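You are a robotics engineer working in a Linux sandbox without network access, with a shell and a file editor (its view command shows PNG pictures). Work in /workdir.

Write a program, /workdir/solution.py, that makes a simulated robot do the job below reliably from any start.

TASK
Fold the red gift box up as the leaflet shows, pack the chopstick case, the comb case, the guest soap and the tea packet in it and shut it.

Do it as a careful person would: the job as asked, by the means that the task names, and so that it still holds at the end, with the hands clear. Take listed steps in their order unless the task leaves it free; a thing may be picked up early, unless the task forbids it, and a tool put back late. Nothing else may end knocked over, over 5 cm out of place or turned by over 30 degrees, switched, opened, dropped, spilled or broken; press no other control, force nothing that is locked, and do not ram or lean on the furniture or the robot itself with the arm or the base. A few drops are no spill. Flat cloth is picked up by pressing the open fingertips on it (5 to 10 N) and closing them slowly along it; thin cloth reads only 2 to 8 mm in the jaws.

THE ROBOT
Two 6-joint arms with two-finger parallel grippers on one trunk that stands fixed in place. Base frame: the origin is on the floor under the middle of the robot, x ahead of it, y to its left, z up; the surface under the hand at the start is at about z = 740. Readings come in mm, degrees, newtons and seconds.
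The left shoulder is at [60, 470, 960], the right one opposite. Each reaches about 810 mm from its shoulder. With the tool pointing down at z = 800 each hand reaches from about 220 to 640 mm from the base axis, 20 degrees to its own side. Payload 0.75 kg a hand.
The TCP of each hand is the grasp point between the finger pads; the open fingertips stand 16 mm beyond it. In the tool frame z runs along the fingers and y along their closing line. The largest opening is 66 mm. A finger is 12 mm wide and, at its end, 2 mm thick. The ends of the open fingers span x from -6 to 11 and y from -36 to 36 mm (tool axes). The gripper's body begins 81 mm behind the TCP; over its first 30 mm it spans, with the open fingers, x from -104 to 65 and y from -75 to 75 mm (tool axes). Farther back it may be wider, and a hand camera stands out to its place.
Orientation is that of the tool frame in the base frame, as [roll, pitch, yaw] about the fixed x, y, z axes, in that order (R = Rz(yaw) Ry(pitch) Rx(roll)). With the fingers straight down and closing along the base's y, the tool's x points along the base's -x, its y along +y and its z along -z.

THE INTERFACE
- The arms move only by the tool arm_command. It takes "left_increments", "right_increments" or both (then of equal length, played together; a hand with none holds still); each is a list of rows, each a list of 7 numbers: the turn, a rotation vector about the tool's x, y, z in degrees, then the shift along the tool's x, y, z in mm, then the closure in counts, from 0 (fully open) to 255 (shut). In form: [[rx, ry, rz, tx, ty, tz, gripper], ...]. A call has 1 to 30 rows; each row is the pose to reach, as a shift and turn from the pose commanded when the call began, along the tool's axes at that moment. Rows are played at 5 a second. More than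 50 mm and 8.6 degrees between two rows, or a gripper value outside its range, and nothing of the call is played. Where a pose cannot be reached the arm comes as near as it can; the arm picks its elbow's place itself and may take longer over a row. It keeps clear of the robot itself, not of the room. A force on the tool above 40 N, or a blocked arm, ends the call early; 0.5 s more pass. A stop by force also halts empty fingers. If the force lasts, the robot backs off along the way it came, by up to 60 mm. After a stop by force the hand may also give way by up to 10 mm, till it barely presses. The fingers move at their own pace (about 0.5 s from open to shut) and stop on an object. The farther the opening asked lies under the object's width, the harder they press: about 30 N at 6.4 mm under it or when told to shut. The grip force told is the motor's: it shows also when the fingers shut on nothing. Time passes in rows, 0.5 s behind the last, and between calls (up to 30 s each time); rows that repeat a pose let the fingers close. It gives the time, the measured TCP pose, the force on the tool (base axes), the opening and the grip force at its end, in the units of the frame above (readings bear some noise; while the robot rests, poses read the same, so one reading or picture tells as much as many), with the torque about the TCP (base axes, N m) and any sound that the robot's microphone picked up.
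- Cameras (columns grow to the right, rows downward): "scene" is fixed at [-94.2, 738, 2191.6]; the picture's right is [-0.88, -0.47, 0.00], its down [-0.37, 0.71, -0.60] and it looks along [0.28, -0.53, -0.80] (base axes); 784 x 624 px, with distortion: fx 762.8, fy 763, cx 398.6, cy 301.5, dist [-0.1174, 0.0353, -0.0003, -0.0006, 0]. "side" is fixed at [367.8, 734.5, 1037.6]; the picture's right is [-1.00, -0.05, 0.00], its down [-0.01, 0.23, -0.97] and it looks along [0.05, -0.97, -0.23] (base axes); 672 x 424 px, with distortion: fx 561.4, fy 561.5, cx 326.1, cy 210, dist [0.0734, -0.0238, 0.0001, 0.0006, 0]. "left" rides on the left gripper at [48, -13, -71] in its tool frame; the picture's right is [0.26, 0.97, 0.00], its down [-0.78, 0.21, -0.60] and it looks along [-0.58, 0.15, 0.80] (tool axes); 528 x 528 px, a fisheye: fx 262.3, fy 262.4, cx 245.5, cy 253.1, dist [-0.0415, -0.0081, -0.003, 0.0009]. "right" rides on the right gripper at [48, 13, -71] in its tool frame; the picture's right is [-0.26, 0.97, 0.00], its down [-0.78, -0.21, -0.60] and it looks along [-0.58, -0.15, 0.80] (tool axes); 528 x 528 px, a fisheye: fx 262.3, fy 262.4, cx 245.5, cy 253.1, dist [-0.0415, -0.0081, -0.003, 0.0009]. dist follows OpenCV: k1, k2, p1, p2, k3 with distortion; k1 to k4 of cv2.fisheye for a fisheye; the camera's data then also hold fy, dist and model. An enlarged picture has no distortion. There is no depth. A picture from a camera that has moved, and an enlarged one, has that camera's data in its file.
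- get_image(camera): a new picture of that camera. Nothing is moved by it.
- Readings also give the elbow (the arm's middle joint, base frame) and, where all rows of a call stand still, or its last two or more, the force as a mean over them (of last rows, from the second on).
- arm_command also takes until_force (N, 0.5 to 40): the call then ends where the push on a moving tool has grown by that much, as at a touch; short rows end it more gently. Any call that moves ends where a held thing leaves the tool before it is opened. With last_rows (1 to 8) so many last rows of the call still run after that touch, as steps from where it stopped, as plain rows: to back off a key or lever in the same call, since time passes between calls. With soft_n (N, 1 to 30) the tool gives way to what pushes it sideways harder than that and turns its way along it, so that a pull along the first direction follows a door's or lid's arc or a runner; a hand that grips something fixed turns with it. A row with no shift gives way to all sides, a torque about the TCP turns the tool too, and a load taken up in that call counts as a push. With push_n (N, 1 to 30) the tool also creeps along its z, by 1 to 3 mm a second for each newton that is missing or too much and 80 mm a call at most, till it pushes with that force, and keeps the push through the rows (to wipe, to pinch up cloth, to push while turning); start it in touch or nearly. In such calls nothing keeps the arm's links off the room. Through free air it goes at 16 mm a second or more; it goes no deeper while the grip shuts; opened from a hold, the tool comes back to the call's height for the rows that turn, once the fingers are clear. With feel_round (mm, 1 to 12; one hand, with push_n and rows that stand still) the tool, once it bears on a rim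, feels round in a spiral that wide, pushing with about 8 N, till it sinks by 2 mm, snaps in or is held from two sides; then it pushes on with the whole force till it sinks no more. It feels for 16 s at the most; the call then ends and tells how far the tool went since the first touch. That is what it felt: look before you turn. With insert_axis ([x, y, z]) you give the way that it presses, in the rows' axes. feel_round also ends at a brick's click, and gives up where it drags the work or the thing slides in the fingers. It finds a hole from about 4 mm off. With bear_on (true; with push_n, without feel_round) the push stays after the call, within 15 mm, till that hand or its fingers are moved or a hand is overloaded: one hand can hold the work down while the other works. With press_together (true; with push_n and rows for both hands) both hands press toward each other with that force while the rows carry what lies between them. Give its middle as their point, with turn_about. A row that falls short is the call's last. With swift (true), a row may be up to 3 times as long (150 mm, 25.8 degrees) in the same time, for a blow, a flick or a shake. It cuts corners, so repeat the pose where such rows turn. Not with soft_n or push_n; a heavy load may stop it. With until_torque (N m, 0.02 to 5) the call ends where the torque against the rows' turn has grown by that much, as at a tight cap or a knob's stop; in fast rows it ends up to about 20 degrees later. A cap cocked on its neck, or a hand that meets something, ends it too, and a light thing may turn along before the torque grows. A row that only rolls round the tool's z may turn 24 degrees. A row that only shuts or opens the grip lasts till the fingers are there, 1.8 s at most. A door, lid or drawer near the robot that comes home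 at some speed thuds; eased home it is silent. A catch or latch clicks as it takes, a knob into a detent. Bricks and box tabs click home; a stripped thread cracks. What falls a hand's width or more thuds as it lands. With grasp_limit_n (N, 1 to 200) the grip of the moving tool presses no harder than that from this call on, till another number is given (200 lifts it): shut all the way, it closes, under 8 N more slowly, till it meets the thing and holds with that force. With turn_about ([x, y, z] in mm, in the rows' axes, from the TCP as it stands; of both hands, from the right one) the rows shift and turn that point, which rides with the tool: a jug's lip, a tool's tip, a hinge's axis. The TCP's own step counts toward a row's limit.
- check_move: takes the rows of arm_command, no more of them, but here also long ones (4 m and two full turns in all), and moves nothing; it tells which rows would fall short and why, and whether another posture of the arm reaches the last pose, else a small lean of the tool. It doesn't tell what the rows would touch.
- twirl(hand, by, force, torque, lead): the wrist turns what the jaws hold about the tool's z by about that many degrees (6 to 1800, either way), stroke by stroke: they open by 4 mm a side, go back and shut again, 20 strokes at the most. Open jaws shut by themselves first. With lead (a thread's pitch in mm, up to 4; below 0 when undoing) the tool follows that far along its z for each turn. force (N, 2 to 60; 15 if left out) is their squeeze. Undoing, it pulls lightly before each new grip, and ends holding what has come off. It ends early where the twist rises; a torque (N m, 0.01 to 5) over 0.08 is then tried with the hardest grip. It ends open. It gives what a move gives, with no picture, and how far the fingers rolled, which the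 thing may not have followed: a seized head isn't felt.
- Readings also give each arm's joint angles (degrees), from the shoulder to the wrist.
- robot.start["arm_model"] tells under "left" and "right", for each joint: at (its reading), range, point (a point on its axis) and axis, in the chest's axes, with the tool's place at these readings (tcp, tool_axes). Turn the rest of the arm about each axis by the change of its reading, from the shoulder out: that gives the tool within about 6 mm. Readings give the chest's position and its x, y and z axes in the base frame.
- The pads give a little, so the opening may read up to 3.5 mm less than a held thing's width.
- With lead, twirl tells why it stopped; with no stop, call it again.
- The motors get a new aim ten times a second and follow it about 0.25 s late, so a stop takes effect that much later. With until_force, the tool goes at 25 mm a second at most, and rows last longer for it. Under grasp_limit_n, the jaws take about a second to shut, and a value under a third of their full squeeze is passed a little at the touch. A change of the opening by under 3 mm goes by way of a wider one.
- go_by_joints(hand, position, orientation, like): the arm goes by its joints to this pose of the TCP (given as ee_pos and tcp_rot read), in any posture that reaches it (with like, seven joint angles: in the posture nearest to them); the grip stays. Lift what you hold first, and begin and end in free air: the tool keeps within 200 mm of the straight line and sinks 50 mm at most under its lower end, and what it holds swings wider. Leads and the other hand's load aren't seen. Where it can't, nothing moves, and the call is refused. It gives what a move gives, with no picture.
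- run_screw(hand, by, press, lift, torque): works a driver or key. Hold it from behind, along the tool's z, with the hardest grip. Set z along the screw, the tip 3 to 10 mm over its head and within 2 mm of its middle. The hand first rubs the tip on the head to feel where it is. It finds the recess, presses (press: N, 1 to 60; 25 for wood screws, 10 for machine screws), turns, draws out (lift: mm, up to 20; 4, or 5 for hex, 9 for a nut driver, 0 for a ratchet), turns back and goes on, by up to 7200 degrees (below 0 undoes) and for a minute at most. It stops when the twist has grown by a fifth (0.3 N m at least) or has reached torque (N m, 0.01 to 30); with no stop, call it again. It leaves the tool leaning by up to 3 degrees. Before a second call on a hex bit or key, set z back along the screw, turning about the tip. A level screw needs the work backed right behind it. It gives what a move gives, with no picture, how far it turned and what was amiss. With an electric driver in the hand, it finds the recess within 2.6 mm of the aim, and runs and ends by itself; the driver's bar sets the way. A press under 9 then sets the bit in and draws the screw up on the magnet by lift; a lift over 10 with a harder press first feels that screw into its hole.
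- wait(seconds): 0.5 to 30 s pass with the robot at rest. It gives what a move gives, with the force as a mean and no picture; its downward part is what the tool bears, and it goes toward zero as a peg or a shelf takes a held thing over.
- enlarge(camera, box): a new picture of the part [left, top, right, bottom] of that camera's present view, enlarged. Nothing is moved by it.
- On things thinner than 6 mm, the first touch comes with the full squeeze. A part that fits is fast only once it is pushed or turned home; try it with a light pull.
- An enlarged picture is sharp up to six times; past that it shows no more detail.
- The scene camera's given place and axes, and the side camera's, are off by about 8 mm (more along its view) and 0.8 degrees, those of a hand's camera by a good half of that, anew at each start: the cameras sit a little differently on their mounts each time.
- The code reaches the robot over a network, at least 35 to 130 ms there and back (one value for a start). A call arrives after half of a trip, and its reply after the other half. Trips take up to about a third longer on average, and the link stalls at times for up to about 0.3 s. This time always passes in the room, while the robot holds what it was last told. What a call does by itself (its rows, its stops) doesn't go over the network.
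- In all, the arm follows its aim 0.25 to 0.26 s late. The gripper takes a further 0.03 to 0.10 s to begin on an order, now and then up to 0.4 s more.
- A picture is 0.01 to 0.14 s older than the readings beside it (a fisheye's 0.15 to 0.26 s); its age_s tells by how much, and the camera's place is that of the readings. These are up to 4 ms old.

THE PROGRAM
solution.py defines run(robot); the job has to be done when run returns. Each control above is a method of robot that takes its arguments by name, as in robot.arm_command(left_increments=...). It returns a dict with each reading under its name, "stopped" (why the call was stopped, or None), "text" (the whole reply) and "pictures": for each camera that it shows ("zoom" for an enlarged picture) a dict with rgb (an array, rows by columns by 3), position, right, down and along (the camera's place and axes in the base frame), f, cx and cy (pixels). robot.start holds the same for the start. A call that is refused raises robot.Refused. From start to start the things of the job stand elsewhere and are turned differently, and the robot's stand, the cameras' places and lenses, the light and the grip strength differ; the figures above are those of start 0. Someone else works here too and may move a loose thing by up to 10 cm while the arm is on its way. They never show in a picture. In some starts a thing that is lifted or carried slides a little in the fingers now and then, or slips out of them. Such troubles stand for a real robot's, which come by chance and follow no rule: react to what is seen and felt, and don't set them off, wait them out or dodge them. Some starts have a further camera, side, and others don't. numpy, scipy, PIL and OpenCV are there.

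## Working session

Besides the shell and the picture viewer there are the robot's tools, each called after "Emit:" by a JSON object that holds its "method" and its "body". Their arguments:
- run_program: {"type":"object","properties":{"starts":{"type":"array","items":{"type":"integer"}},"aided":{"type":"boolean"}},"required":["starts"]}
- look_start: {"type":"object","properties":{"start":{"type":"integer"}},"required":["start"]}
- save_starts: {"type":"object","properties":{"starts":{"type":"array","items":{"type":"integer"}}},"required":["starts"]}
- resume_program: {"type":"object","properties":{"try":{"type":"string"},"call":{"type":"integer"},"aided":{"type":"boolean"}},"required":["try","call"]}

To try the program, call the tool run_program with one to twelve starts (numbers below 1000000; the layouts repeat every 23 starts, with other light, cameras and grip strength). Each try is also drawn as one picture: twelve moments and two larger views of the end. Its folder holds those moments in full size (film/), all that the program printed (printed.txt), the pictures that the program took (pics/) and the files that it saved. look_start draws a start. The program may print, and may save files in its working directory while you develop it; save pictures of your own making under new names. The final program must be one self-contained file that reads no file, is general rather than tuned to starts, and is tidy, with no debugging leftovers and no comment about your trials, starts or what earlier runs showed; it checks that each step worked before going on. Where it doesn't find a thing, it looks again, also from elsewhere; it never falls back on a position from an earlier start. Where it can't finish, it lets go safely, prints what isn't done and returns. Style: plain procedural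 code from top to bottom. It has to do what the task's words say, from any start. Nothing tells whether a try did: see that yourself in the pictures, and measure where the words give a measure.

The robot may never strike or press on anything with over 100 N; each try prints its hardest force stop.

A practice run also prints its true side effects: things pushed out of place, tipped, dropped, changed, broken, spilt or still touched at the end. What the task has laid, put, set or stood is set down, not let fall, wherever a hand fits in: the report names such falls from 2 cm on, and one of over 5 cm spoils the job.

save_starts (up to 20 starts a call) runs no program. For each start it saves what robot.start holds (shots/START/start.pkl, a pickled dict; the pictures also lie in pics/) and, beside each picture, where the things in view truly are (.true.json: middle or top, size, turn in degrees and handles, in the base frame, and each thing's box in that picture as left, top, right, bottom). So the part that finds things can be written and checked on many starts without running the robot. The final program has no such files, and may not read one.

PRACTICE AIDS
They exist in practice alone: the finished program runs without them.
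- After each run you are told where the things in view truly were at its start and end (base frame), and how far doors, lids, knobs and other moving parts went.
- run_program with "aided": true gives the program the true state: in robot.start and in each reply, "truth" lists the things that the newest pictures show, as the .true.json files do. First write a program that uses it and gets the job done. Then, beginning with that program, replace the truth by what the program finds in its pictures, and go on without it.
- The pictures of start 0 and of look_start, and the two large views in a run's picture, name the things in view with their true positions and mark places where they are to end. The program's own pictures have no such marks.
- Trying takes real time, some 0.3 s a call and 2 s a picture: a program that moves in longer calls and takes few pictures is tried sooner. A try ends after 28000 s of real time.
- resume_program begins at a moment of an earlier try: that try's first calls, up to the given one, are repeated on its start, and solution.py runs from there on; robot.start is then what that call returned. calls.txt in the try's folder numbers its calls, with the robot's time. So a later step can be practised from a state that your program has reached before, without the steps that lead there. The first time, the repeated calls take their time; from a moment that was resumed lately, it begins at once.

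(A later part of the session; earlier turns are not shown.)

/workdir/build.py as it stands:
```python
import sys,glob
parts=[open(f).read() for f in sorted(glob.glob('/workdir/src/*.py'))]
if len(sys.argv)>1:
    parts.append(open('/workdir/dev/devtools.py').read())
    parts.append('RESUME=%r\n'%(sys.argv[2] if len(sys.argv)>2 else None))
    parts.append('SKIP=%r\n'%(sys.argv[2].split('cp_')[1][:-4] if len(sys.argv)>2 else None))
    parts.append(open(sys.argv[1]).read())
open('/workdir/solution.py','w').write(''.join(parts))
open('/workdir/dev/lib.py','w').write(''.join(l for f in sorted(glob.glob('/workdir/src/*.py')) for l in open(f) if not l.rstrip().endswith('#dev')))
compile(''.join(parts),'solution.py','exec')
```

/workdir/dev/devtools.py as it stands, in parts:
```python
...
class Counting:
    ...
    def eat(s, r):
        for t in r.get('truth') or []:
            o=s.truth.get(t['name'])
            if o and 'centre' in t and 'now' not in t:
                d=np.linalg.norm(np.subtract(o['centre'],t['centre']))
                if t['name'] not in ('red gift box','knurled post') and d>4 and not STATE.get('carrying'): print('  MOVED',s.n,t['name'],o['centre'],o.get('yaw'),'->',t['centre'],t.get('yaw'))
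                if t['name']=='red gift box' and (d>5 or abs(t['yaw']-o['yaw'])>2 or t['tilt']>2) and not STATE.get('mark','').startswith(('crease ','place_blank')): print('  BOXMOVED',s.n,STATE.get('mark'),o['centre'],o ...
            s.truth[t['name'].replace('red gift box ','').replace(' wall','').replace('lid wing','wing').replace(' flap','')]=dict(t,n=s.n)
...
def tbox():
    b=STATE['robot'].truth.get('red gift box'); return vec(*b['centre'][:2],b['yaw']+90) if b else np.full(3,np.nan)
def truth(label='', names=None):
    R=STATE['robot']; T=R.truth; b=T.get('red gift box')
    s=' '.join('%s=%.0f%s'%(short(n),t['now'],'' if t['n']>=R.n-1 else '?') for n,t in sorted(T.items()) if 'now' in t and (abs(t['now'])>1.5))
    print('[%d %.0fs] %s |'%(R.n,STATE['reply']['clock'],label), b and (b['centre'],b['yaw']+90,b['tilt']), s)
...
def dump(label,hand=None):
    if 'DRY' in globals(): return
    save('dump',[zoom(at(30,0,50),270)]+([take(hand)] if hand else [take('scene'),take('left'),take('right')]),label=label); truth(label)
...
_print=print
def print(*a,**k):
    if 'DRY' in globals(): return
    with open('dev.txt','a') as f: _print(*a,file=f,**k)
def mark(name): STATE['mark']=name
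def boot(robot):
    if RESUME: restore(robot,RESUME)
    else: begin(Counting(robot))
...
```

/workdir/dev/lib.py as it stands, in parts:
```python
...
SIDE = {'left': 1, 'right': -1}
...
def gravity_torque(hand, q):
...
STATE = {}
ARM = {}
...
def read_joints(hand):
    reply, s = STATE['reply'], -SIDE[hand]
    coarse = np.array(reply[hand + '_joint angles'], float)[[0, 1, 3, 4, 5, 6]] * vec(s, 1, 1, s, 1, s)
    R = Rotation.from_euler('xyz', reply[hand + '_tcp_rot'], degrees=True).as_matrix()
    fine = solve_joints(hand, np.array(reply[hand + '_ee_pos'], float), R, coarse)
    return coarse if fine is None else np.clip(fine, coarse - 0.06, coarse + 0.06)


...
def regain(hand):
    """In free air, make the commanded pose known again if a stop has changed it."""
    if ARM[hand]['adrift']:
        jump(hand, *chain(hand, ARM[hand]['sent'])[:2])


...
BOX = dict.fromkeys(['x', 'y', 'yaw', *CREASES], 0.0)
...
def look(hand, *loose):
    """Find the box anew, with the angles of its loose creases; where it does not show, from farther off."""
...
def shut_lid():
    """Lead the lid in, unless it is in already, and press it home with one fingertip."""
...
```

```bash
cd /workdir && cat dev/devtools.py; ls runs/071_start148; grep CHECKPOINT runs/071_start148/dev.txt
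```

```text
# ---- dev only
import pickle, json, os, time
np.set_printoptions(precision=1, suppress=True, linewidth=200)
OVERRIDE=False
def short(n): return n.replace('left ','L').replace('right ','R').replace(' ','')
class Counting:
    def __init__(s, robot): s.r=robot; s.n=0; s.start=robot.start; s.Refused=robot.Refused; s.truth={}; s.log=[]; s.eat(robot.start)
    def eat(s, r):
        for t in r.get('truth') or []:
            o=s.truth.get(t['name'])
            if o and 'centre' in t and 'now' not in t:
                d=np.linalg.norm(np.subtract(o['centre'],t['centre']))
                if t['name'] not in ('red gift box','knurled post') and d>4 and not STATE.get('carrying'): print('  MOVED',s.n,t['name'],o['centre'],o.get('yaw'),'->',t['centre'],t.get('yaw'))
                if t['name']=='red gift box' and (d>5 or abs(t['yaw']-o['yaw'])>2 or t['tilt']>2) and not STATE.get('mark','').startswith(('crease ','place_blank')): print('  BOXMOVED',s.n,STATE.get('mark'),o['centre'],o['yaw']+90,'->',t['centre'],t['yaw']+90,t['tilt'])
            s.truth[t['name'].replace('red gift box ','').replace(' wall','').replace('lid wing','wing').replace(' flap','')]=dict(t,n=s.n)
    def __getattr__(s, k):
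        f=getattr(s.r,k)
        def g(**kw):
            s.n+=1; r=f(**kw); s.eat(r)
            if 'left_force' in r:
                old=STATE['reply']; STATE['reply']=r
                with open('log.pkl','ab') as fh: pickle.dump((s.n,k,{h:dict(sent=ARM[h]['sent'],aim=ARM[h]['aim'],heading=ARM[h]['heading'],q=read_joints(h),F=r[h+'_force'],T=r[h+'_ft_torque'],gap=r[h+'_finger_gap']) for h in SIDE}),fh)
                STATE['reply']=old
            if r.get('stopped'): print('STOPPED', s.n, r['stopped'])
            for l in r['text'].split('\n'):
                if 'sound' in l or 'heard' in l or 'click' in l or 'short' in l: print('  TEXT', s.n, l)
            return r
        return g
def tbox():
    b=STATE['robot'].truth.get('red gift box'); return vec(*b['centre'][:2],b['yaw']+90) if b else np.full(3,np.nan)
def truth(label='', names=None):
    R=STATE['robot']; T=R.truth; b=T.get('red gift box')
    s=' '.join('%s=%.0f%s'%(short(n),t['now'],'' if t['n']>=R.n-1 else '?') for n,t in sorted(T.items()) if 'now' in t and (abs(t['now'])>1.5))
    print('[%d %.0fs] %s |'%(R.n,STATE['reply']['clock'],label), b and (b['centre'],b['yaw']+90,b['tilt']), s)
def checkpoint(name):
    R=STATE['robot']
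    pickle.dump(dict(ARM=ARM,BOX=BOX,LYING=LYING,PARK=PARK,BLOCKED=BLOCKED,STATE={k:v for k,v in STATE.items() if k not in ('robot','reply')},n=R.n,truth=R.truth,start={'pictures':R.start['pictures']}),open('cp_%s.pkl'%name,'wb')); print('CHECKPOINT',name,R.n)
def restore(robot,path):
    d=pickle.load(open(path,'rb')); R=Counting(robot); begin(R); R.n=d['n']; R.truth=d['truth']; R.start=d['start']; r=STATE['reply']
    [ARM[h].update(d['ARM'][h]) for h in SIDE]; BOX.update(d['BOX']); LYING.update(d['LYING']); PARK.update(d['PARK']); STATE.update(d['STATE']); STATE['robot']=R
    STATE['reply']=r if 'left_force' in r else R.wait(seconds=0.5)
def ang(name): return STATE['robot'].truth.get(name,{}).get('now')
def blend(name=None,to=None): STATE['blend']=name and (name,BOX.get(name,0),to)
def dry_clicks():
    if 'DRY' in globals(): STATE['clicks']=2
def packed(pics):
    out=[]
    for p in pics:
        p={a:b for a,b in p.items() if a not in ('red','green','evidence','colours')}; p['rgb']=cv2.imencode('.png',p['rgb'],[cv2.IMWRITE_PNG_COMPRESSION,1])[1]; out.append(p)
    return out
def save(kind,pics,**k):
    R=STATE['robot']
    pickle.dump(dict(mark=STATE.get('phase'),pics=packed(pics),BOX=dict(BOX),LYING=dict(LYING),truth=R.truth,n=R.n,frame=STATE.get('frame'),q={h:read_joints(h) for h in SIDE},ARM={h:{k:ARM[h].get(k) for k in ('offset','shift','mount','grip')} for h in SIDE},**k),open('%s_%04d.pkl'%(kind,R.n),'wb'))
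def dump(label,hand=None):
    if 'DRY' in globals(): return
    save('dump',[zoom(at(30,0,50),270)]+([take(hand)] if hand else [take('scene'),take('left'),take('right')]),label=label); truth(label)
def calibrated(pictures):
    STATE['frame']=box_place()-tbox(); print('frame',STATE['frame'],'views',[len(ARM[h]['views']) for h in SIDE],'park',PARK['left'])
    for h in SIDE: print('  ',h,ARM[h]['offset'],ARM[h]['shift'])
    pickle.dump({h:ARM[h]['blind'] for h in SIDE},open('blind.pkl','wb')); save('survey',pictures)
def looked(pictures,loose,before,x,agreed):
    R=STATE['robot']; T=R.truth; b=dict(zip(BOX,x)); save('dump',pictures,label='look',loose=loose,before=before,x=x)
    fresh=lambda n: n in T and T[n]['n']>=R.n-3
    print('[%d %.0fs] look %s n%d/%d'%(R.n,STATE['reply']['clock'],pictures[-1]['camera'],agreed.sum(),len(agreed)),x[:3],'err',x[:3]-tbox()-STATE['frame'],' '.join('%s %.0f/%s'%(short(n),b[n],'%.0f'%T[n]['now'] if fresh(n) else '?') for n in BOX if n in loose or (fresh(n) and abs(T[n]['now']-b[n])>6)))
    for n in loose:
        if OVERRIDE and fresh(n) and abs(T[n]['now']-BOX[n])>6 and 'top' not in n: print('  OVERRIDE',n); BOX[n]=T[n]['now']
def found_item(name,pictures,score,ratio,place):
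    t=STATE['robot'].truth.get(name); e=place-vec(*t['centre'][:2],t['yaw'])-STATE['frame'] if t else np.zeros(3); e[2]=(e[2]+90)%180-90; e[:2]=e[:2]@rot(Z,place[2])[:2,:2]
    print('  [%d] find %s %d pics %.2f %.2f'%(STATE['robot'].n,name,len(pictures),score,ratio),place,'err',e)
    if len(pictures)<4: save('item',pictures,name=name,place=place)
def travelled(hand,p,least,rows):
    if least>=5: (_print if 'DRY' in globals() else print)('  TRAVEL',STATE['robot'].n,STATE.get('mark'),hand,in_box(p),'lack %.0f'%least,rows and len(rows))
_print=print
def print(*a,**k):
    if 'DRY' in globals(): return
    with open('dev.txt','a') as f: _print(*a,file=f,**k)
def mark(name): STATE['mark']=name
def boot(robot):
    if RESUME: restore(robot,RESUME)
    else: begin(Counting(robot))
def rep(l,hand,*names):
    T=STATE['robot'].truth; b=T.get('red gift box',dict(centre=0,yaw=0,tilt=0)); r=STATE['reply']
    print('  [%d] %s'%(STATE['robot'].n,l),in_box(tip(hand)[0]),'F',rot(Z,-BOX['yaw'])@r[hand+'_force'],' '.join('%s=%s%s'%(short(n),ang(n),'' if T.get(n,{}).get('n',0)>=STATE['robot'].n else '?') for n in names),b['centre'],b['yaw']+90,b['tilt'],'gap',r[hand+'_finger_gap'])
def repf(l,hand): rep(l,hand,*[hand+' '+n for n in ('outer','top','inner')])
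def phase(name):
    """checkpoint; True if the phase is to be run"""
    global SKIP
    if SKIP and name!=SKIP: return False
    if not SKIP and 'DRY' not in globals() and name!='take_bearings': checkpoint(name)
    SKIP=None; mark(name); STATE['phase']=name; return True
def at_call(n):
    """after boot from a checkpoint: take the commanded state of a later call"""
    with open(os.path.dirname(RESUME)+'/log.pkl','rb') as f:
        while True:
            m,k,d=pickle.load(f)
            if m==n: break
    for h in SIDE: ARM[h].update(sent=d[h]['sent'],aim=d[h]['aim'],heading=d[h]['heading'])
    STATE['robot'].n=n
SABOTAGE=set()
def sabotage(k):
    if k in SABOTAGE: SABOTAGE.remove(k); raise Stopped('sabotage '+k)
blind.pkl
calls.txt
cp_bring_near.pkl
cp_clear_the_way.pkl
cp_close_box.pkl
cp_crease_back.pkl
cp_crease_front.pkl
cp_fold_left_ears.pkl
cp_fold_left_wing.pkl
cp_fold_right_ears.pkl
cp_fold_right_wing.pkl
cp_fold_tuck.pkl
cp_lock_left_side.pkl
cp_lock_right_side.pkl
cp_pack_things.pkl
cp_place_blank.pkl
cp_raise_back.pkl
cp_raise_front.pkl
cp_raise_left_flap.pkl
cp_raise_right_flap.pkl
dev.txt
dump_0121.pkl
dump_0134.pkl
dump_0147.pkl
dump_0154.pkl
dump_0179.pkl
dump_0210.pkl
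dump_0241.pkl
dump_0254.pkl
dump_0267.pkl
dump_0279.pkl
dump_0289.pkl
dump_0297.pkl
dump_0308.pkl
dump_0321.pkl
dump_0346.pkl
dump_0365.pkl
dump_0387.pkl
dump_0393.pkl
dump_0403.pkl
dump_0414.pkl
dump_0433.pkl
dump_0459.pkl
dump_0469.pkl
dump_0489.pkl
dump_0526.pkl
dump_0547.pkl
dump_0566.pkl
dump_0575.pkl
dump_0586.pkl
dump_0606.pkl
dump_0614.pkl
dump_0623.pkl
dump_0643.pkl
dump_0651.pkl
dump_0669.pkl
dump_0677.pkl
dump_0684.pkl
dump_0689.pkl
film
film.png
item_0093.pkl
item_0102.pkl
item_0105.pkl
item_0117.pkl
item_0472.pkl
item_0492.pkl
item_0505.pkl
item_0508.pkl
item_0529.pkl
item_0550.pkl
log.pkl
pics
printed.txt
solution.py
survey_0089.pkl
CHECKPOINT clear_the_way 89
CHECKPOINT place_blank 117
CHECKPOINT raise_right_flap 147
CHECKPOINT crease_front 179
CHECKPOINT crease_back 210
CHECKPOINT raise_back 241
CHECKPOINT raise_front 254
CHECKPOINT fold_left_ears 267
CHECKPOINT raise_left_flap 321
CHECKPOINT lock_left_side 346
CHECKPOINT fold_right_ears 380
CHECKPOINT lock_right_side 414
CHECKPOINT bring_near 451
CHECKPOINT pack_things 469
CHECKPOINT fold_tuck 566
CHECKPOINT fold_left_wing 586
CHECKPOINT fold_right_wing 614
CHECKPOINT close_box 651
```

```bash
cd /workdir && cat src/b_arm.py src/c_model.py src/g_air.py
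```

```text
# ---------------------------------------------------------------- moving the arms

STATE = {}
ARM = {}
OPEN, SHUT = 0, 255
GIVE = vec(0.15, 0.16, 0.13, 0.6, 0.35, 1.0)


def counts(gap):
    """The gripper's closure for an opening in mm."""
    return int(round(255 * (1 - gap / 66)))


def begin(robot):
    STATE.update(robot=robot, reply=robot.start, clicks=0, carrying=None)
    STATE['scene error'] = np.zeros(6)
    for hand in SIDE:
        ARM[hand] = dict(offset=np.zeros(6), shift=np.zeros(3), mount=np.zeros(6), grip=OPEN,
                         band=vec(0.15, 0.82, 0.45, 0.27, 0.28, 0.3), sag=vec(0, 0.16, 0.11, 0.3, 0.3, 0),
                         heading=np.zeros(6), push=np.zeros(3), rests=[], adrift=False)
        ARM[hand]['aim'] = ARM[hand]['sent'] = read_joints(hand)


def read_joints(hand):
    reply, s = STATE['reply'], -SIDE[hand]
    coarse = np.array(reply[hand + '_joint angles'], float)[[0, 1, 3, 4, 5, 6]] * vec(s, 1, 1, s, 1, s)
    R = Rotation.from_euler('xyz', reply[hand + '_tcp_rot'], degrees=True).as_matrix()
    fine = solve_joints(hand, np.array(reply[hand + '_ee_pos'], float), R, coarse)
    return coarse if fine is None else np.clip(fine, coarse - 0.06, coarse + 0.06)


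def tip_at(hand, q):
    """True place and axes of the fingertips for the joint readings q."""
    p, R = chain(hand, q + ARM[hand]['offset'])[:2]
    return p + R @ TIP + ARM[hand]['shift'], R


def tip(hand):
    return tip_at(hand, read_joints(hand))


def aim(hand):
    return tip_at(hand, ARM[hand]['aim'])


def joints_for(hand, p, R, near=None):
    """Joint readings at which the fingertips truly have that pose; None if there are none."""
    arm = ARM[hand]
    near = vec(0, 0, 90, 0, 60, 0) if near is None else near + arm['offset']
    q = solve_joints(hand, p - R @ TIP - arm['shift'], R, near)
    if q is None:
        return None
    q = q - arm['offset']
    return q if np.all((q > LIMITS[:, 0] + 2) & (q < LIMITS[:, 1] - 1.5)) else None


def ease(hand, p, R):
    """How far the joints stay from where the arm works badly, in degrees; below zero the pose is no good."""
    q = joints_for(hand, p, R)
    return -99 if q is None else min(q[2] - 35, q[4] - 22, 122 - q[4], 64 - q[1], 165 - abs(q[5]))


def jump(hand, p, R):
    """Go by the joints, which also makes the commanded pose known."""
    q = solve_joints(hand, p, R, vec(0, 0, 90, 0, 60, 0))
    angles = Rotation.from_matrix(R).as_euler('xyz', degrees=True)
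    STATE['reply'] = STATE['robot'].go_by_joints(hand=hand, position=p.tolist(), orientation=angles.tolist(),
                                                 like=STATE['reply'][hand + '_joint angles'])
    ARM[hand].update(sent=q, aim=read_joints(hand), heading=np.zeros(6), adrift=False)


def regain(hand):
    """In free air, make the commanded pose known again if a stop has changed it."""
    if ARM[hand]['adrift']:
        jump(hand, *chain(hand, ARM[hand]['sent'])[:2])


def plan(hand, poses, speed, count=None):
    """Joint rows along straight pieces through the poses (place, axes), at speed mm/s."""
    q = ARM[hand]['aim']
    p, R = tip_at(hand, q)
    knots, times = [(p, R)], [0.0]
    for p1, R1 in poses:
        R1 = R if R1 is None else R1
        seconds = max(np.linalg.norm(p1 - p) / min(speed, 150),
                      np.linalg.norm(turn_vector(R1 @ R.T)) / min(30, 0.6 * speed))
        p, R = np.asarray(p1, float), R1
        knots.append((p, R))
        times.append(times[-1] + seconds + 1e-6)
    rows = []
    for t in np.linspace(0, times[-1], (count or int(np.ceil(times[-1] * 5))) + 1)[1:]:
        k = min(np.searchsorted(times, t) - 1, len(times) - 2)
        (p0, R0), (p1, R1) = knots[k], knots[k + 1]
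        s = (t - times[k]) / (times[k + 1] - times[k])
        q = joints_for(hand, p0 + s * (p1 - p0), turn(s * turn_vector(R1 @ R0.T)) @ R0, q)
        if q is None:
            raise Failed('the %s hand cannot reach %s' % (hand, np.round(p1)))
        rows.append(q)
    return rows


def split_long_rows(commands):
    result = {hand: [] for hand in commands}
    last = {hand: np.r_[ARM[hand]['sent'], rows[0][6]] for hand, rows in commands.items()}
    for row in zip(*commands.values()):
        pieces = 1
        for hand, q in zip(commands, row):
            (p0, R0), (p1, R1) = chain(hand, last[hand][:6])[:2], chain(hand, q[:6])[:2]
            size = max(np.linalg.norm(p1 - p0) / 46, np.linalg.norm(turn_vector(R1 @ R0.T)) / 8)
            pieces = max(pieces, int(np.ceil(size)))
        for hand, q in zip(commands, row):
            result[hand].extend(np.linspace(last[hand], q, pieces + 1)[1:])
            last[hand] = q
    return result


def closures(start, end, count):
    """Closures for count rows, in even steps that are large enough for the fingers to take directly."""
    steps = int(np.clip(abs(end - start) // 13, 1, count))
    return start + (end - start) * np.ceil(np.linspace(0, steps, count + 1)[1:] - 1e-6) / steps


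def play(rows, grips=None, pushes=None, gradual=False, **options):
    """Play joint rows {hand: rows}, each joint led by its friction and held up against its sag."""
    count = max(len(r) for r in rows.values())
    commands = {}
    for hand, qs in rows.items():
        arm, commands[hand] = ARM[hand], []
        grip = (grips or {}).get(hand, arm['grip'])
        jaws, arm['grip'] = closures(arm['grip'] if gradual else grip, grip, count), grip
        forces = np.linspace(arm['push'], (pushes or {}).get(hand, arm['push']), count + 1)[1:]
        for q, arm['push'], jaw in zip(list(qs) + [qs[-1]] * (count - len(qs)), forces, jaws):
            p, R, points, axes = chain(hand, q)
            load = np.cross(axes, p + R @ TIP - points) @ arm['push'] / 1000
            arm['heading'] = np.clip(arm['heading'] + (q - arm['aim']) / 0.04, -1, 1)
            arm['aim'] = q
            lead = arm['heading'] * arm['band'] - arm['sag'] * gravity_torque(hand, q) + GIVE * load
            commands[hand].append(np.r_[q + lead, jaw])
    send(commands, **options)


def send(commands, **options):
    """Send rows of joint angles and closures {hand: rows} as the robot's increments."""
    commands = split_long_rows(commands)
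    for first in range(0, len(next(iter(commands.values()))), 30):
        increments = {}
        for hand, rows in commands.items():
            p0, R0 = chain(hand, ARM[hand]['sent'])[:2]
            increments[hand + '_increments'] = []
            for row in rows[first:first + 30]:
                p, R = chain(hand, row[:6])[:2]
                increments[hand + '_increments'].append(
                    [*turn_vector(R0.T @ R).tolist(), *(R0.T @ (p - p0)).tolist(), int(round(row[6]))])
                ARM[hand]['sent'] = row[:6]
        reply = STATE['reply'] = STATE['robot'].arm_command(**increments, **options)
        STATE['clicks'] += sum(line.count('click') for line in reply['text'].splitlines() if 'heard' in line)
        if reply['stopped']:
            go_on(commands, first, reply['stopped'])
            return


def go_on(commands, first, reason):
    """A stop resets both hands' commands. Card slipping from the jaws is no reason not to play the remaining rows."""
    wanted = {hand: np.r_[ARM[hand]['sent'], ARM[hand]['grip']] for hand in SIDE}
    for hand in SIDE:
        q = read_joints(hand)
        ARM[hand].update(sent=q - ARM[hand]['sag'] * gravity_torque(hand, q), adrift=True)
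    row = re.search(r'row (\d+)', reason)
    if 'left the tool' not in reason or not row or STATE['carrying']:
        for hand in commands:
            ARM[hand].update(aim=read_joints(hand), heading=np.zeros(6), push=np.zeros(3))
        raise Stopped(reason)
    rest_of = {hand: rows[min(first + int(row[1]), len(rows) - 1):] for hand, rows in commands.items()}
    count = len(next(iter(rest_of.values())))
    send({hand: rest_of.get(hand, [wanted[hand]] * count) for hand in SIDE})


def move(hand, poses, speed=120, grip=None, push=None, gradual=False):
    play({hand: plan(hand, poses, speed)}, None if grip is None else {hand: grip},
         None if push is None else {hand: push}, gradual)


def follow(hand, poses, speed):
    """Lead the fingertips through the poses against a load, making up each time for the lag that shows."""
    for p, R in poses:
        lag = aim(hand)[0] - tip(hand)[0]
        move(hand, [(p + lag * min(1, 16 / (np.linalg.norm(lag) + 1e-9)), R)], speed)
        rep('follow', hand, *STATE.get('watch', ()))  #dev


def even_rows(hand, poses):
    """Joint rows from here through the poses with all joints turning evenly; None if one is out of reach."""
    rows = [ARM[hand]['aim']]
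    for p, R in poses:
        q = joints_for(hand, p, R)
        if q is None:
            return None
        count = max(np.abs(q - rows[-1]).max() / 7.5, np.linalg.norm(p - tip_at(hand, rows[-1])[0]) / 30)
        rows.extend([*np.linspace(rows[-1], q, int(count) + 2)[1:], q])
    return rows


def swing(hand, p, R, grip):
    """Go to a pose high over the table, turning the wrist as far as that takes."""
    rows = even_rows(hand, [(p, R)])
    if rows is None:
        raise Failed('the %s hand cannot reach %s' % (hand, np.round(p)))
    play({hand: rows[1:]}, {hand: grip})


def move_both(paths, speed=120, grips=None):
    play({hand: plan(hand, poses, speed) for hand, poses in paths.items()}, grips)


def move_together(paths, speed):
    """Both hands set out and arrive at the same time."""
    count = max(len(plan(hand, poses, speed)) for hand, poses in paths.items())
    play({hand: plan(hand, poses, speed, count) for hand, poses in paths.items()})


def set_grip(hand, grip, **options):
    play({hand: [ARM[hand]['aim']] * 2}, {hand: grip}, **options)


def push(hand, force):
    """Lean on what the hand touches with this force, without going anywhere."""
    play({hand: [ARM[hand]['aim']] * 3}, None, {hand: force})


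def withdraw(hand, distance, speed=120, grip=None):
    """Draw the hand back along its fingers."""
    p, R = aim(hand)
    move(hand, [(p - distance * R[:, 2], R)], speed, grip, np.zeros(3))


def note_rest(hand):
    """Learn the joints' friction and sag from where the arm has come to rest in free air."""
    arm, q = ARM[hand], read_joints(hand)
    arm['rests'].append((arm['sent'] - q, arm['heading'].copy(), gravity_torque(hand, q)))
    lag, heading, torque = (np.array(v) for v in zip(*arm['rests']))
    for j in (0, 1, 2, 4):
        A = np.vstack([np.stack([heading[:, j], -torque[:, j]], 1), [[0.7, 0], [0, 2.0]]])
        b = np.r_[lag[:, j], 0.7 * arm['band'][j], 2.0 * arm['sag'][j]]
        arm['band'][j], arm['sag'][j] = np.linalg.lstsq(A, b, rcond=None)[0]


def rest(seconds=0.5):
    STATE['reply'] = STATE['robot'].wait(seconds=seconds)


# ---------------------------------------------------------------- the box's shape
# Box axes: u from the front wall toward the lid, v to the left, w up; mm on the flat blank.

CARD = 1.5


def mirrored(half):
    return half + [(u, -v) for u, v in half[::-1]]


def make_panels():
    """name: (parent, a point on the crease, the crease's axis, outline)"""
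    ear = [(58, 98.5), (58, 145.8), (62.3, 150), (95.1, 150), (109.1, 125), (111.1, 98.5)]
    wing = [(114.9, 92.7), (116.4, 100.7), (119.7, 108), (126.2, 116.5), (134.7, 124.5), (146.7, 132),
            (161.2, 141.1), (200.3, 141.1), (217.8, 92.7)]
    inner = [(-50.6, 217.8), (-40.5, 217.8), (-39.5, 219.8), (-19.5, 219.8), (-18.5, 217.8)]
    panels = {
        'base': (None, (0, 0), X, mirrored([(-56, 100.5), (56, 100.5)])),
        'front': ('base', (-56, 0), Y,
                  mirrored([(-102, 0.01), (-103.5, 5.5), (-107, 9.5), (-112.6, 11), (-112.6, 98.5), (-56, 98.5)])),
        'back': ('base', (56, 0), -Y, mirrored([(56, 98.5), (113, 98.5)])),
        'lid': ('back', (113, 0), -Y, mirrored([(113, 92.7), (222, 92.7)])),
        'tuck': ('lid', (222, 0), -Y,
                 mirrored([(222, 88.1), (251.5, 88.1), (260, 86.4), (267, 81.7), (271.8, 74.5), (273.5, 66.1)]))}
    for side, s in SIDE.items():
        for name, parent, crease, outline in (
                ('front ear', 'front', 98.5, [(-u, v) for u, v in ear]),
                ('back ear', 'back', 98.5, ear),
                ('wing', 'lid', 92.7, wing),
                ('outer', 'base', 100.5, [(-56.5, 100.5), (-56.5, 157.7), (56.5, 157.7), (56.5, 100.5)]),
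                ('top', side + ' outer', 157.7, [(-53.6, 157.7), (-53.4, 162.5), (53.4, 162.5), (53.6, 157.7)]),
                ('inner', side + ' top', 162.5, [(-53.4, 162.5), *inner, *[(-u, v) for u, v in inner[::-1]], (53.4, 162.5)])):
            panels[side + ' ' + name] = (parent, (0, crease * s), X * s, [(u, v * s) for u, v in outline])
    return panels


def sample_rims(step=4.0):
    """Points along all the panels' outlines: panel number, point, outward direction, and the corner before it."""
    rows = []
    for number, panel in enumerate(PANELS.values()):
        a = np.array(panel[3], float)
        b = np.roll(a, -1, 0)
        sense = np.sign((a[:, 0] * b[:, 1] - a[:, 1] * b[:, 0]).sum())
        for p, q in zip(a, b):
            n, d = max(1, round(np.linalg.norm(q - p) / step)), unit(q - p)
            rows += [(number, [*(p + (q - p) * (k + 0.5) / n), 0], [sense * d[1], -sense * d[0], 0],
                      [*(p + (q - p) * k / n), 0]) for k in range(n)]
    return [np.array(column) for column in zip(*rows)]


def hangs_on(name, crease):
    return name is not None and (name == crease or hangs_on(PANELS[name][0], crease))


PANELS = make_panels()
CREASES = list(PANELS)[1:]
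RIM_PANEL, RIM_POINT, RIM_OUT, RIM_CORNER = sample_rims()
RIM_TURNS = np.array([[hangs_on(name, crease) for crease in CREASES] for name in PANELS])[RIM_PANEL]
BOX = dict.fromkeys(['x', 'y', 'yaw', *CREASES], 0.0)


def frames(box):
    """For each panel the turn and shift that carry its flat coordinates into the room."""
    result = {'base': (rot(Z, box['yaw']), vec(box['x'], box['y'], TABLE + CARD / 2))}
    for name, (parent, point, axis, _) in PANELS.items():
        if parent:
            (R, t), Q, p = result[parent], rot(axis, box[name]), vec(*point, 0)
            result[name] = (R @ Q, t + R @ (p - Q @ p))
    return result


def rim_frames(box):
    R, t = (np.array(column) for column in zip(*frames(box).values()))
    return R[RIM_PANEL], t[RIM_PANEL]


def card_points(box):
    """Points spread over all the panels."""
    R, t = rim_frames(box)
    middles = np.array([(*np.mean(panel[3], 0), 0) for panel in PANELS.values()])[RIM_PANEL]
    return np.vstack([(np.einsum('nij,nj->ni', R, middles + scale * (RIM_POINT - middles)) + t)[::step]
                      for scale, step in ((1, 2), (0.75, 5), (0.5, 7), (0.25, 11))])


def box_place():
    return vec(BOX['x'], BOX['y'], BOX['yaw'])


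def at(u, v, w):
    """The room's point at box coordinates u, v and height w over the table."""
    return vec(BOX['x'], BOX['y'], TABLE) + rot(Z, BOX['yaw']) @ vec(u, v, w)


def in_box(p):
    return rot(Z, -BOX['yaw']) @ (p - vec(BOX['x'], BOX['y'], TABLE))


def lean(azimuth, tilt, spin):
    """tool(), with the directions counted from the box's u."""
    return tool(azimuth + BOX['yaw'], tilt, spin + BOX['yaw'])


def on_panel(name, u, v, w, angle=None):
    """The room's point at a panel's flat coordinates, with its crease at that angle."""
    R, t = frames(BOX if angle is None else dict(BOX, **{name: angle}))[name]
    return R @ vec(u, v, w) + t


def on_wall(end, angle, r, v, off):
    """The point r up the back (end 1) or front wall (end -1) at that angle, off its outer face."""
    c, s = np.cos(np.radians(angle)), np.sin(np.radians(angle))
    return at(end * (56 + r * c + off * s), v, CARD / 2 + r * s - off * c)


# ---------------------------------------------------------------- finding a way through the air

# blocks that make up a hand: from and to along the tool's x, along its y, and behind the fingertips
HAND_PARTS = [(-23, 17, -76, 76, 88, 118), (-33, 27, -36, 36, 118, 235), (15, 62, -26, 26, 85, 112),
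              (-113, -20, -23, 23, 115, 160)]
HAND_CORNERS = vec((0, -33, 0), (0, 33, 0), *[(x, y, -d) for part in HAND_PARTS
                                              for x, y, d in itertools.product(part[:2], part[2:4], part[4:])])
# the plate that carries the arms, and the wall along the table's right side
FIXTURES = vec(*[(x, y, z) for x, z in ((183, 790), (183, 811), (183, 832), (160, 832), (135, 832))
                 for y in range(-600, 601, 12)],
               *itertools.product(range(150, 751, 15), [-624], range(745, 1100, 15)))


def room(p, R, gap, points):
    """How far a hand, with what it carries, stays from the points; below zero they lie within it."""
    points = points[np.linalg.norm(points - (p - 100 * R[:, 2]), axis=1) < 190]
    x, y, d = ((points - p) @ R * (1, 1, -1)).T
    y, wide, thick = np.abs(y), np.interp(d, (0, 46, 66, 88), (5, 22, 28, 22)), np.interp(d, (0, 46, 66), (1.5, 22, 27))
    parts = [(-wide, wide, gap / 2, gap / 2 + thick, 0, 88), *HAND_PARTS]
    if STATE['carrying']:
        half = ITEMS[STATE['carrying']][0] / 2 + 12
        parts.append((-half, half, -gap / 2, gap / 2, -12, 15))
    least = 40
    for x0, x1, y0, y1, d0, d1 in parts:
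        beyond = np.maximum([x0 - x, y0 - y, d0 - d], [x - x1, y - y1, d - d1])
        least = (np.linalg.norm(np.maximum(beyond, 0), axis=0) + np.minimum(beyond.max(0), 0)).min(initial=least)
    return least


def loose_things(but=None):
    """Points on the raised parts of the box and on the lying things."""
    points = [card_points(BOX)]
    for name, place in LYING.items():
        if name != but:
            corners = np.c_[footprint(name, place), [TABLE + ITEMS[name][2]] * 4]
            points.append(np.linspace(corners, np.roll(corners, 1, 0), 12).reshape(-1, 3))
    points = np.vstack(points)
    return points[points[:, 2] > TABLE + 5]


def travel(hand, p, R, grip=None):
    """Go through the air to a pose, by the plainest of several ways that keeps well clear of everything."""
    grip = ARM[hand]['grip'] if grip is None else grip
    other, other_axes = aim(OTHER[hand])
    points = np.vstack([loose_things(STATE['carrying']), STATE['solid'], FIXTURES, other + HAND_CORNERS @ other_axes.T])
    beside = vec(380, BOX['y'] + 260 * SIDE[hand], TABLE + 170)

    def ways_out(p, R):
        back, aside = p - 70 * R[:, 2], 120 * SIDE[hand] * Y
        low, high = (np.maximum(p, (TABLE + height) * Z) * Z + p * (1, 1, 0) for height in (130, 260))
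        return [[(q, R) for q in places]
                for places in ([], [back], [low], [back, back + aside], [low, low + aside], [low, beside], [high])]

    def lack(rows):
        poses = [tip_at(hand, q) for q in rows]
        gaps = np.linspace(STATE['reply'][hand + '_finger_gap'], 66 * (1 - grip / 255), len(rows))
        rooms = vec(*[min(room(p, R, gaps[0] if STATE['carrying'] else gap, points), p[2] + (HAND_CORNERS @ R[2]).min() - TABLE)
                      for (p, R), gap in zip(poses, gaps)])
        gone = np.cumsum(vec(4, 4, 4, 2, 2, 1) @ np.abs(np.diff(rows, axis=0, prepend=rows[:1])).T)
        return (np.minimum(25, np.minimum(rooms[0] + 0.15 * gone, rooms[-1] + 0.15 * (gone[-1] - gone))) - rooms).max()

    ways = [even_rows(hand, out + into[::-1] + [(p, R)]) for out in ways_out(*aim(hand)) for into in ways_out(p, R)]
    best, least = None, np.inf
    for rows in sorted(filter(None, ways), key=len):
        missing = lack(rows)
        if missing < least - 1:
            best, least = rows, missing
        if least < 5:
            break
    travelled(hand, p, least, best)  #dev
    if best is None:
        raise Failed('the %s hand cannot reach %s' % (hand, np.round(p)))
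    play({hand: best[1:]}, {hand: grip}, gradual=True)


def look(hand, *loose):
    """Find the box anew, with the angles of its loose creases; where it does not show, from farther off."""
    for offset in ((0, 0, 0), (-70, 30, 40), (70, 30, 40)):
        p, R = vantage_pose(hand)
        travel(hand, p + vec(1, SIDE[hand], 1) * offset, R, OPEN)
        regain(hand)
        rest()
        pictures = [zoom(at(30, 0, 50), 270), take(hand)]
        if locate(pictures, loose):
            note_moves(pictures)
            return
    raise Failed('the box is not to be seen in the shape it should have')


def get_clear(hand):
    """After a stop, let go and draw the hand back, while the other takes up its hold again."""
    STATE['carrying'] = None
    if ARM[OTHER[hand]]['push'].any():
        push(OTHER[hand], ARM[OTHER[hand]]['push'])
    ARM[hand].update(aim=read_joints(hand), push=np.zeros(3))
    set_grip(hand, counts(min(66, STATE['reply'][hand + '_finger_gap'] + 12)), grasp_limit_n=200)
    withdraw(hand, 60, 60)
```

```bash
cd /workdir && cat > dev/z2.py <<'EOF'
def run(robot):
    import traceback
    boot(robot)
    R=STATE['robot']; R.n=645; R.eat(robot.start)
    try:
        for h in SIDE:
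            q=read_joints(h); ARM[h].update(aim=q,sent=q-ARM[h]['sag']*gravity_torque(h,q),adrift=True,heading=np.zeros(6),push=np.zeros(3))
            regain(h)
        dump('begin')
        BOX.update(zip(('x','y','yaw'),tbox()+STATE['frame']))
        for n,t in R.truth.items(): print(n,{k:v for k,v in t.items() if k in('centre','now','yaw','tilt')})
        look('left','lid')
        mark('close_box')
        shut_lid()
        _print('DONE')
    except Exception as e:
        print(traceback.format_exc()); _print('FAILED in', STATE['phase'], STATE['robot'].n, repr(e)[:200])
        dump('failed')
EOF
python3 build.py dev/z2.py /workdir/runs/071_start148/cp_close_box.pkl
```

```text
(no output)
```

Emit:
{"method": "resume_program", "body": {"try": "070_start148", "call": 645, "aided": true}}

```text
start 148: the program ran to its end; ended at 1215 s after 44 calls; force stops 0; side effects: none; picture: runs/072_start148/film.png
truly, at the start (base frame, mm): red gift box middle [369.0, -84.0, 741.0], turned -68.0 degrees; chopstick case middle [326.0, 253.0, 748.0], turned 1.0 degrees; red gift box inside top [372.0, -83.0, 742.0], turned -68.0 degrees; comb case middle [400.0, -446.0, 748.0], turned -134.0 degrees; guest soap middle [592.0, 150.0, 749.0], turned 95.0 degrees; tea packet middle [592.0, -260.0, 749.0], turned 35.0 degrees; red gift box right front ear middle [339.0, -230.0, 741.0], turned to -0.0 degrees (shut 90.0, open 0.0); red gift box right outer wall middle [418.0, -204.0, 741.0], turned to 0.0 degrees (shut 90.0, open 0.0); red gift box right wall top middle [430.0, -233.0, 741.0], turned to 0.0 degrees (shut 90.0, open 0.0); red gift box right inner wall middle [441.0, -261.0, 741.0], turned to 0.0 degrees (shut 90.0, open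 0.0); red gift box front wall middle [291.0, -116.0, 741.0], turned to 0.0 degrees (shut 90.0, open 0.0); red gift box right back ear middle [492.0, -167.0, 741.0], turned to 0.0 degrees (shut 90.0, open 0.0); red gift box left outer wall middle [319.0, 35.0, 741.0], turned to 0.0 degrees (shut 90.0, open 0.0); red gift box left wall top middle [308.0, 64.0, 741.0], turned to 0.0 degrees (shut 90.0, open 0.0); red gift box left back ear middle [398.0, 61.0, 741.0], turned to 0.0 degrees (shut 90.0, open 0.0); red gift box left inner wall middle [296.0, 92.0, 741.0], turned to 0.0 degrees (shut 90.0, open 0.0)
truly, at the end (base frame, mm): red gift box middle [294.0, -24.0, 741.0], turned -93.0 degrees; chopstick case middle [288.0, -23.0, 768.0], turned 89.0 degrees; red gift box inside top [298.0, -24.0, 742.0], turned -93.0 degrees; comb case middle [296.0, -21.0, 750.0], turned -2.0 degrees; guest soap middle [298.0, 35.0, 751.0], turned 178.0 degrees; tea packet middle [295.0, -76.0, 751.0], turned -2.0 degrees; red gift box tuck flap middle [297.0, -24.0, 913.0], turned to 54.8 degrees (shut 90.0, open 0.0); red gift box lid middle [335.0, -26.0, 851.0], turned to 13.0 degrees (shut 90.0, open 0.0); red gift box left lid wing middle [318.0, 71.0, 848.0], turned to 80.7 degrees (shut 90.0, open 0.0); red gift box right lid wing middle [309.0, -117.0, 848.0], turned to 89.5 degrees (shut 90.0, open 0.0); red gift box left wall top middle [298.0, 75.0, 798.0], turned to 96.9 degrees (shut 90.0, open 0.0); red gift box back wall middle [349.0, -26.0, 770.0], turned to 91.3 degrees (shut 90.0, open 0.0); red gift box left inner wall middle [298.0, 72.0, 769.0], turned to 83.5 degrees (shut 90.0, open 0.0); red gift box left outer wall middle [298.0, 77.0, 770.0],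 turned to 89.6 degrees (shut 90.0, open 0.0); red gift box left back ear middle [329.0, 73.0, 767.0], turned to 89.5 degrees (shut 90.0, open 0.0); red gift box left front ear middle [264.0, 76.0, 770.0], turned to 89.5 degrees (shut 90.0, open 0.0)
truly, parts that move: red gift box right front ear turns from 90 (shut) to 0 (open) degrees: -0 at the start, -8.3 to 149.8 on the way, 89.5 at the end; red gift box right outer wall turns from 90 (shut) to 0 (open) degrees: 0 at the start, 0 to 90.3 on the way, 89.5 at the end; red gift box right wall top turns from 90 (shut) to 0 (open) degrees: 0 at the start, 0 to 125 on the way, 92.6 at the end; red gift box right inner wall turns from 90 (shut) to 0 (open) degrees: 0 at the start, 0 to 89.8 on the way, 86.8 at the end; red gift box front wall turns from 90 (shut) to 0 (open) degrees: 0 at the start, 0 to 144.7 on the way, 85.4 at the end; red gift box right back ear turns from 90 (shut) to 0 (open) degrees: 0 at the start, -1.2 to 143.6 on the way, 89.5 at the end; red gift box left outer wall turns from 90 (shut) to 0 (open) degrees: 0 at the start, -0.1 to 90.9 on the way, 89.6 at the end; red gift box left wall top turns from 90 (shut) to 0 (open) degrees: 0 at the start, -1.3 to 128.4 on the way, 96.9 at the end
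DONE
```

```bash
cd /workdir && cp dev/clean_070.py solution.py && cut -c1-260 runs/072_start148/dev.txt; ls runs/072_start148
```

```text
  MOVED 645 guest soap [347.0, 28.0, 751.0] 180.0 -> [350.0, 32.0, 751.0] 179.0
[651 1130s] begin | ([353.0, -27.0, 741.0], -1.0, 0) back=85? front=85? Lbackear=90 Lfrontear=90? Linner=89 Louter=90 Ltop=92 Lwing=82 Rbackear=90? Rfrontear=90? Rinner=90? Router=90? Rtop=93 Rwing=90 tuck=49?
red gift box {'centre': [353.0, -27.0, 741.0], 'yaw': -91.0, 'tilt': 0}
chopstick case {'centre': [340.0, -26.0, 768.0], 'yaw': 89.0, 'tilt': 0}
inside {'yaw': -91.0}
comb case {'centre': [352.0, -24.0, 750.0], 'yaw': -1.0, 'tilt': 0}
guest soap {'centre': [350.0, 32.0, 751.0], 'yaw': 179.0, 'tilt': 0}
tea packet {'centre': [348.0, -78.0, 751.0], 'yaw': -2.0, 'tilt': 0}
right front ear {'centre': [319.0, -120.0, 770.0], 'now': 89.5}
right outer {'centre': [350.0, -124.0, 770.0], 'now': 89.5}
right top {'centre': [351.0, -126.0, 798.0], 'now': 92.8}
right inner {'centre': [350.0, -120.0, 770.0], 'now': 89.9}
front {'centre': [293.0, -23.0, 769.0], 'now': 85.4}
right back ear {'centre': [384.0, -122.0, 770.0], 'now': 89.5}
left outer {'centre': [354.0, 74.0, 770.0], 'now': 89.5}
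left top {'centre': [354.0, 72.0, 798.0], 'now': 91.7}
left back ear {'centre': [388.0, 71.0, 770.0], 'now': 89.5}
left inner {'centre': [354.0, 69.0, 770.0], 'now': 88.7}
yuan sign {'centre': [415.0, 783.0, 780.0], 'yaw': -90.0, 'tilt': 0}
two numeral {'centre': [335.0, 783.0, 780.0], 'yaw': -90.0, 'tilt': 0}
nine numeral {'centre': [415.0, 727.0, 780.0], 'yaw': -90.0, 'tilt': 0}
four numeral {'centre': [495.0, 783.0, 780.0], 'yaw': -90.0, 'tilt': 0}
seven numeral {'centre': [335.0, 727.0, 780.0], 'yaw': -90.0, 'tilt': 0}
numeral holder {'centre': [415.0, 755.0, 748.0], 'yaw': -90.0, 'tilt': 0}
one numeral {'centre': [495.0, 727.0, 781.0], 'yaw': -90.0, 'tilt': 0}
knurled post {'centre': [415.0, 345.0, 780.0], 'yaw': 90.0, 'tilt': 0}
left wing {'centre': [399.0, 68.0, 856.0], 'now': 82.4}
offer board {'centre': [542.0, 360.0, 815.0], 'yaw': -90.0, 'tilt': 2}
left front ear {'centre': [318.0, 75.0, 770.0], 'now': 89.5}
back {'centre': [409.0, -24.0, 770.0], 'now': 85.3}
lid {'centre': [417.0, -24.0, 852.0], 'now': -1.0}
board holder {'centre': [540.0, 360.0, 748.0], 'yaw': -90.0, 'tilt': 0}
tuck {'centre': [405.0, -24.0, 925.0], 'now': 49.4}
right wing {'centre': [396.0, -120.0, 856.0], 'now': 89.6}
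gift box leaflet {'centre': [761.0, -133.0, 873.0], 'yaw': -94.0, 'tilt': 0}
[655 1132s] look left n605/802 [350.7 -30.5  -1.4] err [ 1.3 -2.7  0.5] lid 1/? Louter 82/90
  [658] steer 93 46 [ 63.8   9.8 166.8] F [15.3 -8.2 -6.5] lid=2.8 tuck=49.1 Lwing=82.4 Rwing=89.6 back=85.3 front=85.4? [352.0, -27.0, 741.0] -1.0 0 gap 41.8
  [659] steer 82 58 [ 40.5  10.9 159.6] F [ 15.1 -10.3  -3.3] lid=14.2 tuck=66.3 Lwing=82.4 Rwing=89.6 back=85.3 front=85.4? [352.0, -27.0, 741.0] -1.0 0 gap 42.0
  [660] steer 74 74 [ 23.4   9.7 152.5] F [13.  -9.3 -0.6] lid=22.3 tuck=77.8 Lwing=82.4 Rwing=89.6 back=85.4 front=85.4? [352.0, -27.0, 741.0] -1.0 0 gap 42.4
  [661] steer 66 88 [ 10.    8.5 141.5] F [ 9.1 -8.4 -0.3] lid=31.3 tuck=88.8 Lwing=82.4 Rwing=89.6 back=85.4 front=85.4 [352.0, -27.0, 741.0] -1.0 0 gap 42.2
  [662] steer 60 98 [  8.4   9.6 131.5] F [-6.3  6.6  4.1] lid=32.9 tuck=101.3 Lwing=82.3 Rwing=89.6 back=85.4 front=85.4 [352.0, -27.0, 741.0] -1.0 0 gap 46.2
  [665] backed [68.1 -7.8 34.5] F [-7.9 -6.7  3.4]  [352.0, -27.0, 741.0] -1.0 0 gap 40.2
  MOVED 666 chopstick case [340.0, -26.0, 768.0] 90.0 -> [336.0, -25.0, 768.0] 90.0
  MOVED 666 comb case [351.0, -24.0, 750.0] -1.0 -> [347.0, -23.0, 750.0] 0.0
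  [666] steer 50 105 [  2.1  10.3 122.5] F [ 1.3 -1.6  1.7] lid=33.2 tuck=113.6 Lwing=81.0 Rwing=89.6 back=85.8 front=85.4? [348.0, -26.0, 741.0] 0.0 0 gap 47.1
  [667] steer 40 107 [  0.1  10.  106.1] F [2.7 0.6 6.8] lid=21.1 tuck=117.2 Lwing=80.8 Rwing=89.6 back=91.4 front=85.4 [343.0, -26.0, 741.0] 0.0 0 gap 55.6
  BOXMOVED 668 steer 30 [343.0, -26.0, 741.0] 0.0 -> [331.0, -27.0, 741.0] 0.0 0
  MOVED 668 chopstick case [332.0, -25.0, 768.0] 90.0 -> [325.0, -26.0, 768.0] 91.0
  MOVED 668 comb case [344.0, -23.0, 750.0] 0.0 -> [333.0, -24.0, 750.0] 0.0
  MOVED 668 guest soap [341.0, 32.0, 751.0] -180.0 -> [333.0, 32.0, 751.0] -180.0
  MOVED 668 tea packet [341.0, -77.0, 751.0] -1.0 -> [334.0, -78.0, 751.0] -1.0
  [668] steer 30 107 [-10.9   9.5  92.1] F [  6.6 -10.2   2.6] lid=27.7 tuck=125.7 Lwing=80.8 Rwing=89.6 back=91.4 front=85.4 [331.0, -27.0, 741.0] 0.0 0 gap 50.2
  [669] steer 18 105 [-8.8 10.2 81.2] F [ 3.1 -2.9  3.2] lid=26.7 tuck=94.0 Lwing=80.8 Rwing=89.6 back=91.4 front=85.4 [328.0, -27.0, 741.0] 1.0 0 gap 50.2
  MOVED 670 chopstick case [322.0, -26.0, 769.0] 92.0 -> [317.0, -26.0, 768.0] 91.0
  MOVED 670 guest soap [330.0, 32.0, 751.0] -179.0 -> [325.0, 31.0, 751.0] -179.0
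  MOVED 670 tea packet [332.0, -78.0, 751.0] 0.0 -> [327.0, -79.0, 751.0] 0.0
  MOVED 671 tea packet [327.0, -79.0, 751.0] 0.0 -> [323.0, -80.0, 751.0] -1.0
[673 1158s] entered | ([318.0, -29.0, 741.0], -1.0, 0) back=91 front=85 Lbackear=90 Lfrontear=90? Linner=83 Louter=90 Ltop=97 Lwing=81 lid=27 Rbackear=90? Rfrontear=90? Rinner=87? Router=90? Rtop=93? Rwing=90 tuck=90
  [674] press 13 [-19.2   8.2  77.9] F [ 1.4  3.  10.2] lid=22.8 tuck=95.0 Lwing=80.7 Rwing=89.6 back=91.4 front=85.4 [316.0, -29.0, 741.0] -2.0 0 gap 57.9
  BOXMOVED 675 press [316.0, -29.0, 741.0] -2.0 -> [309.0, -28.0, 741.0] -4.0 0
  MOVED 675 chopstick case [310.0, -28.0, 768.0] 90.0 -> [303.0, -26.0, 768.0] 87.0
  MOVED 675 comb case [319.0, -26.0, 750.0] -2.0 -> [311.0, -25.0, 750.0] -4.0
  MOVED 675 guest soap [320.0, 30.0, 751.0] 179.0 -> [315.0, 31.0, 751.0] 177.0
  MOVED 675 tea packet [318.0, -81.0, 751.0] -2.0 -> [309.0, -79.0, 751.0] -4.0
  [675] press 7 [-26.4   7.9  75.4] F [-0.5  6.4  9.6] lid=19.9 tuck=107.1 Lwing=80.7 Rwing=89.6 back=91.4 front=85.4 [309.0, -28.0, 741.0] -4.0 0 gap 65.7
  [676] press -1 [-25.    6.6  80.5] F [-2.1  8.6 19.1] lid=13.2 tuck=106.8 Lwing=80.7 Rwing=89.6 back=91.4 front=85.4 [307.0, -27.0, 741.0] -5.0 0 gap 65.8
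[681 1185s] pressed | ([307.0, -27.0, 741.0], -5.0, 0) back=91 front=85 Lbackear=90 Lfrontear=90? Linner=84 Louter=90 Ltop=97 Lwing=81 lid=13 Rbackear=90? Rfrontear=90? Rinner=87? Router=90? Rtop=93? Rwing=90 tuck=107
  BOXMOVED 682 press [307.0, -27.0, 741.0] -5.0 -> [294.0, -24.0, 741.0] -2.0 0
  MOVED 682 chopstick case [301.0, -26.0, 769.0] 87.0 -> [288.0, -23.0, 768.0] 89.0
  MOVED 682 comb case [310.0, -25.0, 750.0] -5.0 -> [297.0, -21.0, 750.0] -2.0
  MOVED 682 guest soap [314.0, 31.0, 751.0] 176.0 -> [298.0, 34.0, 751.0] 179.0
  MOVED 682 tea packet [307.0, -79.0, 751.0] -5.0 -> [296.0, -76.0, 751.0] -2.0
[688 1194s] look right n845/1022 [294.4 -27.2  -2.7] err [ 4.  -2.4  1.1] lid 12/13 Lwing 88/81 Linner 92/84
calls.txt
dev.txt
dump_0651.pkl
dump_0655.pkl
dump_0673.pkl
dump_0681.pkl
dump_0688.pkl
film
film.png
log.pkl
pics
printed.txt
solution.py
```

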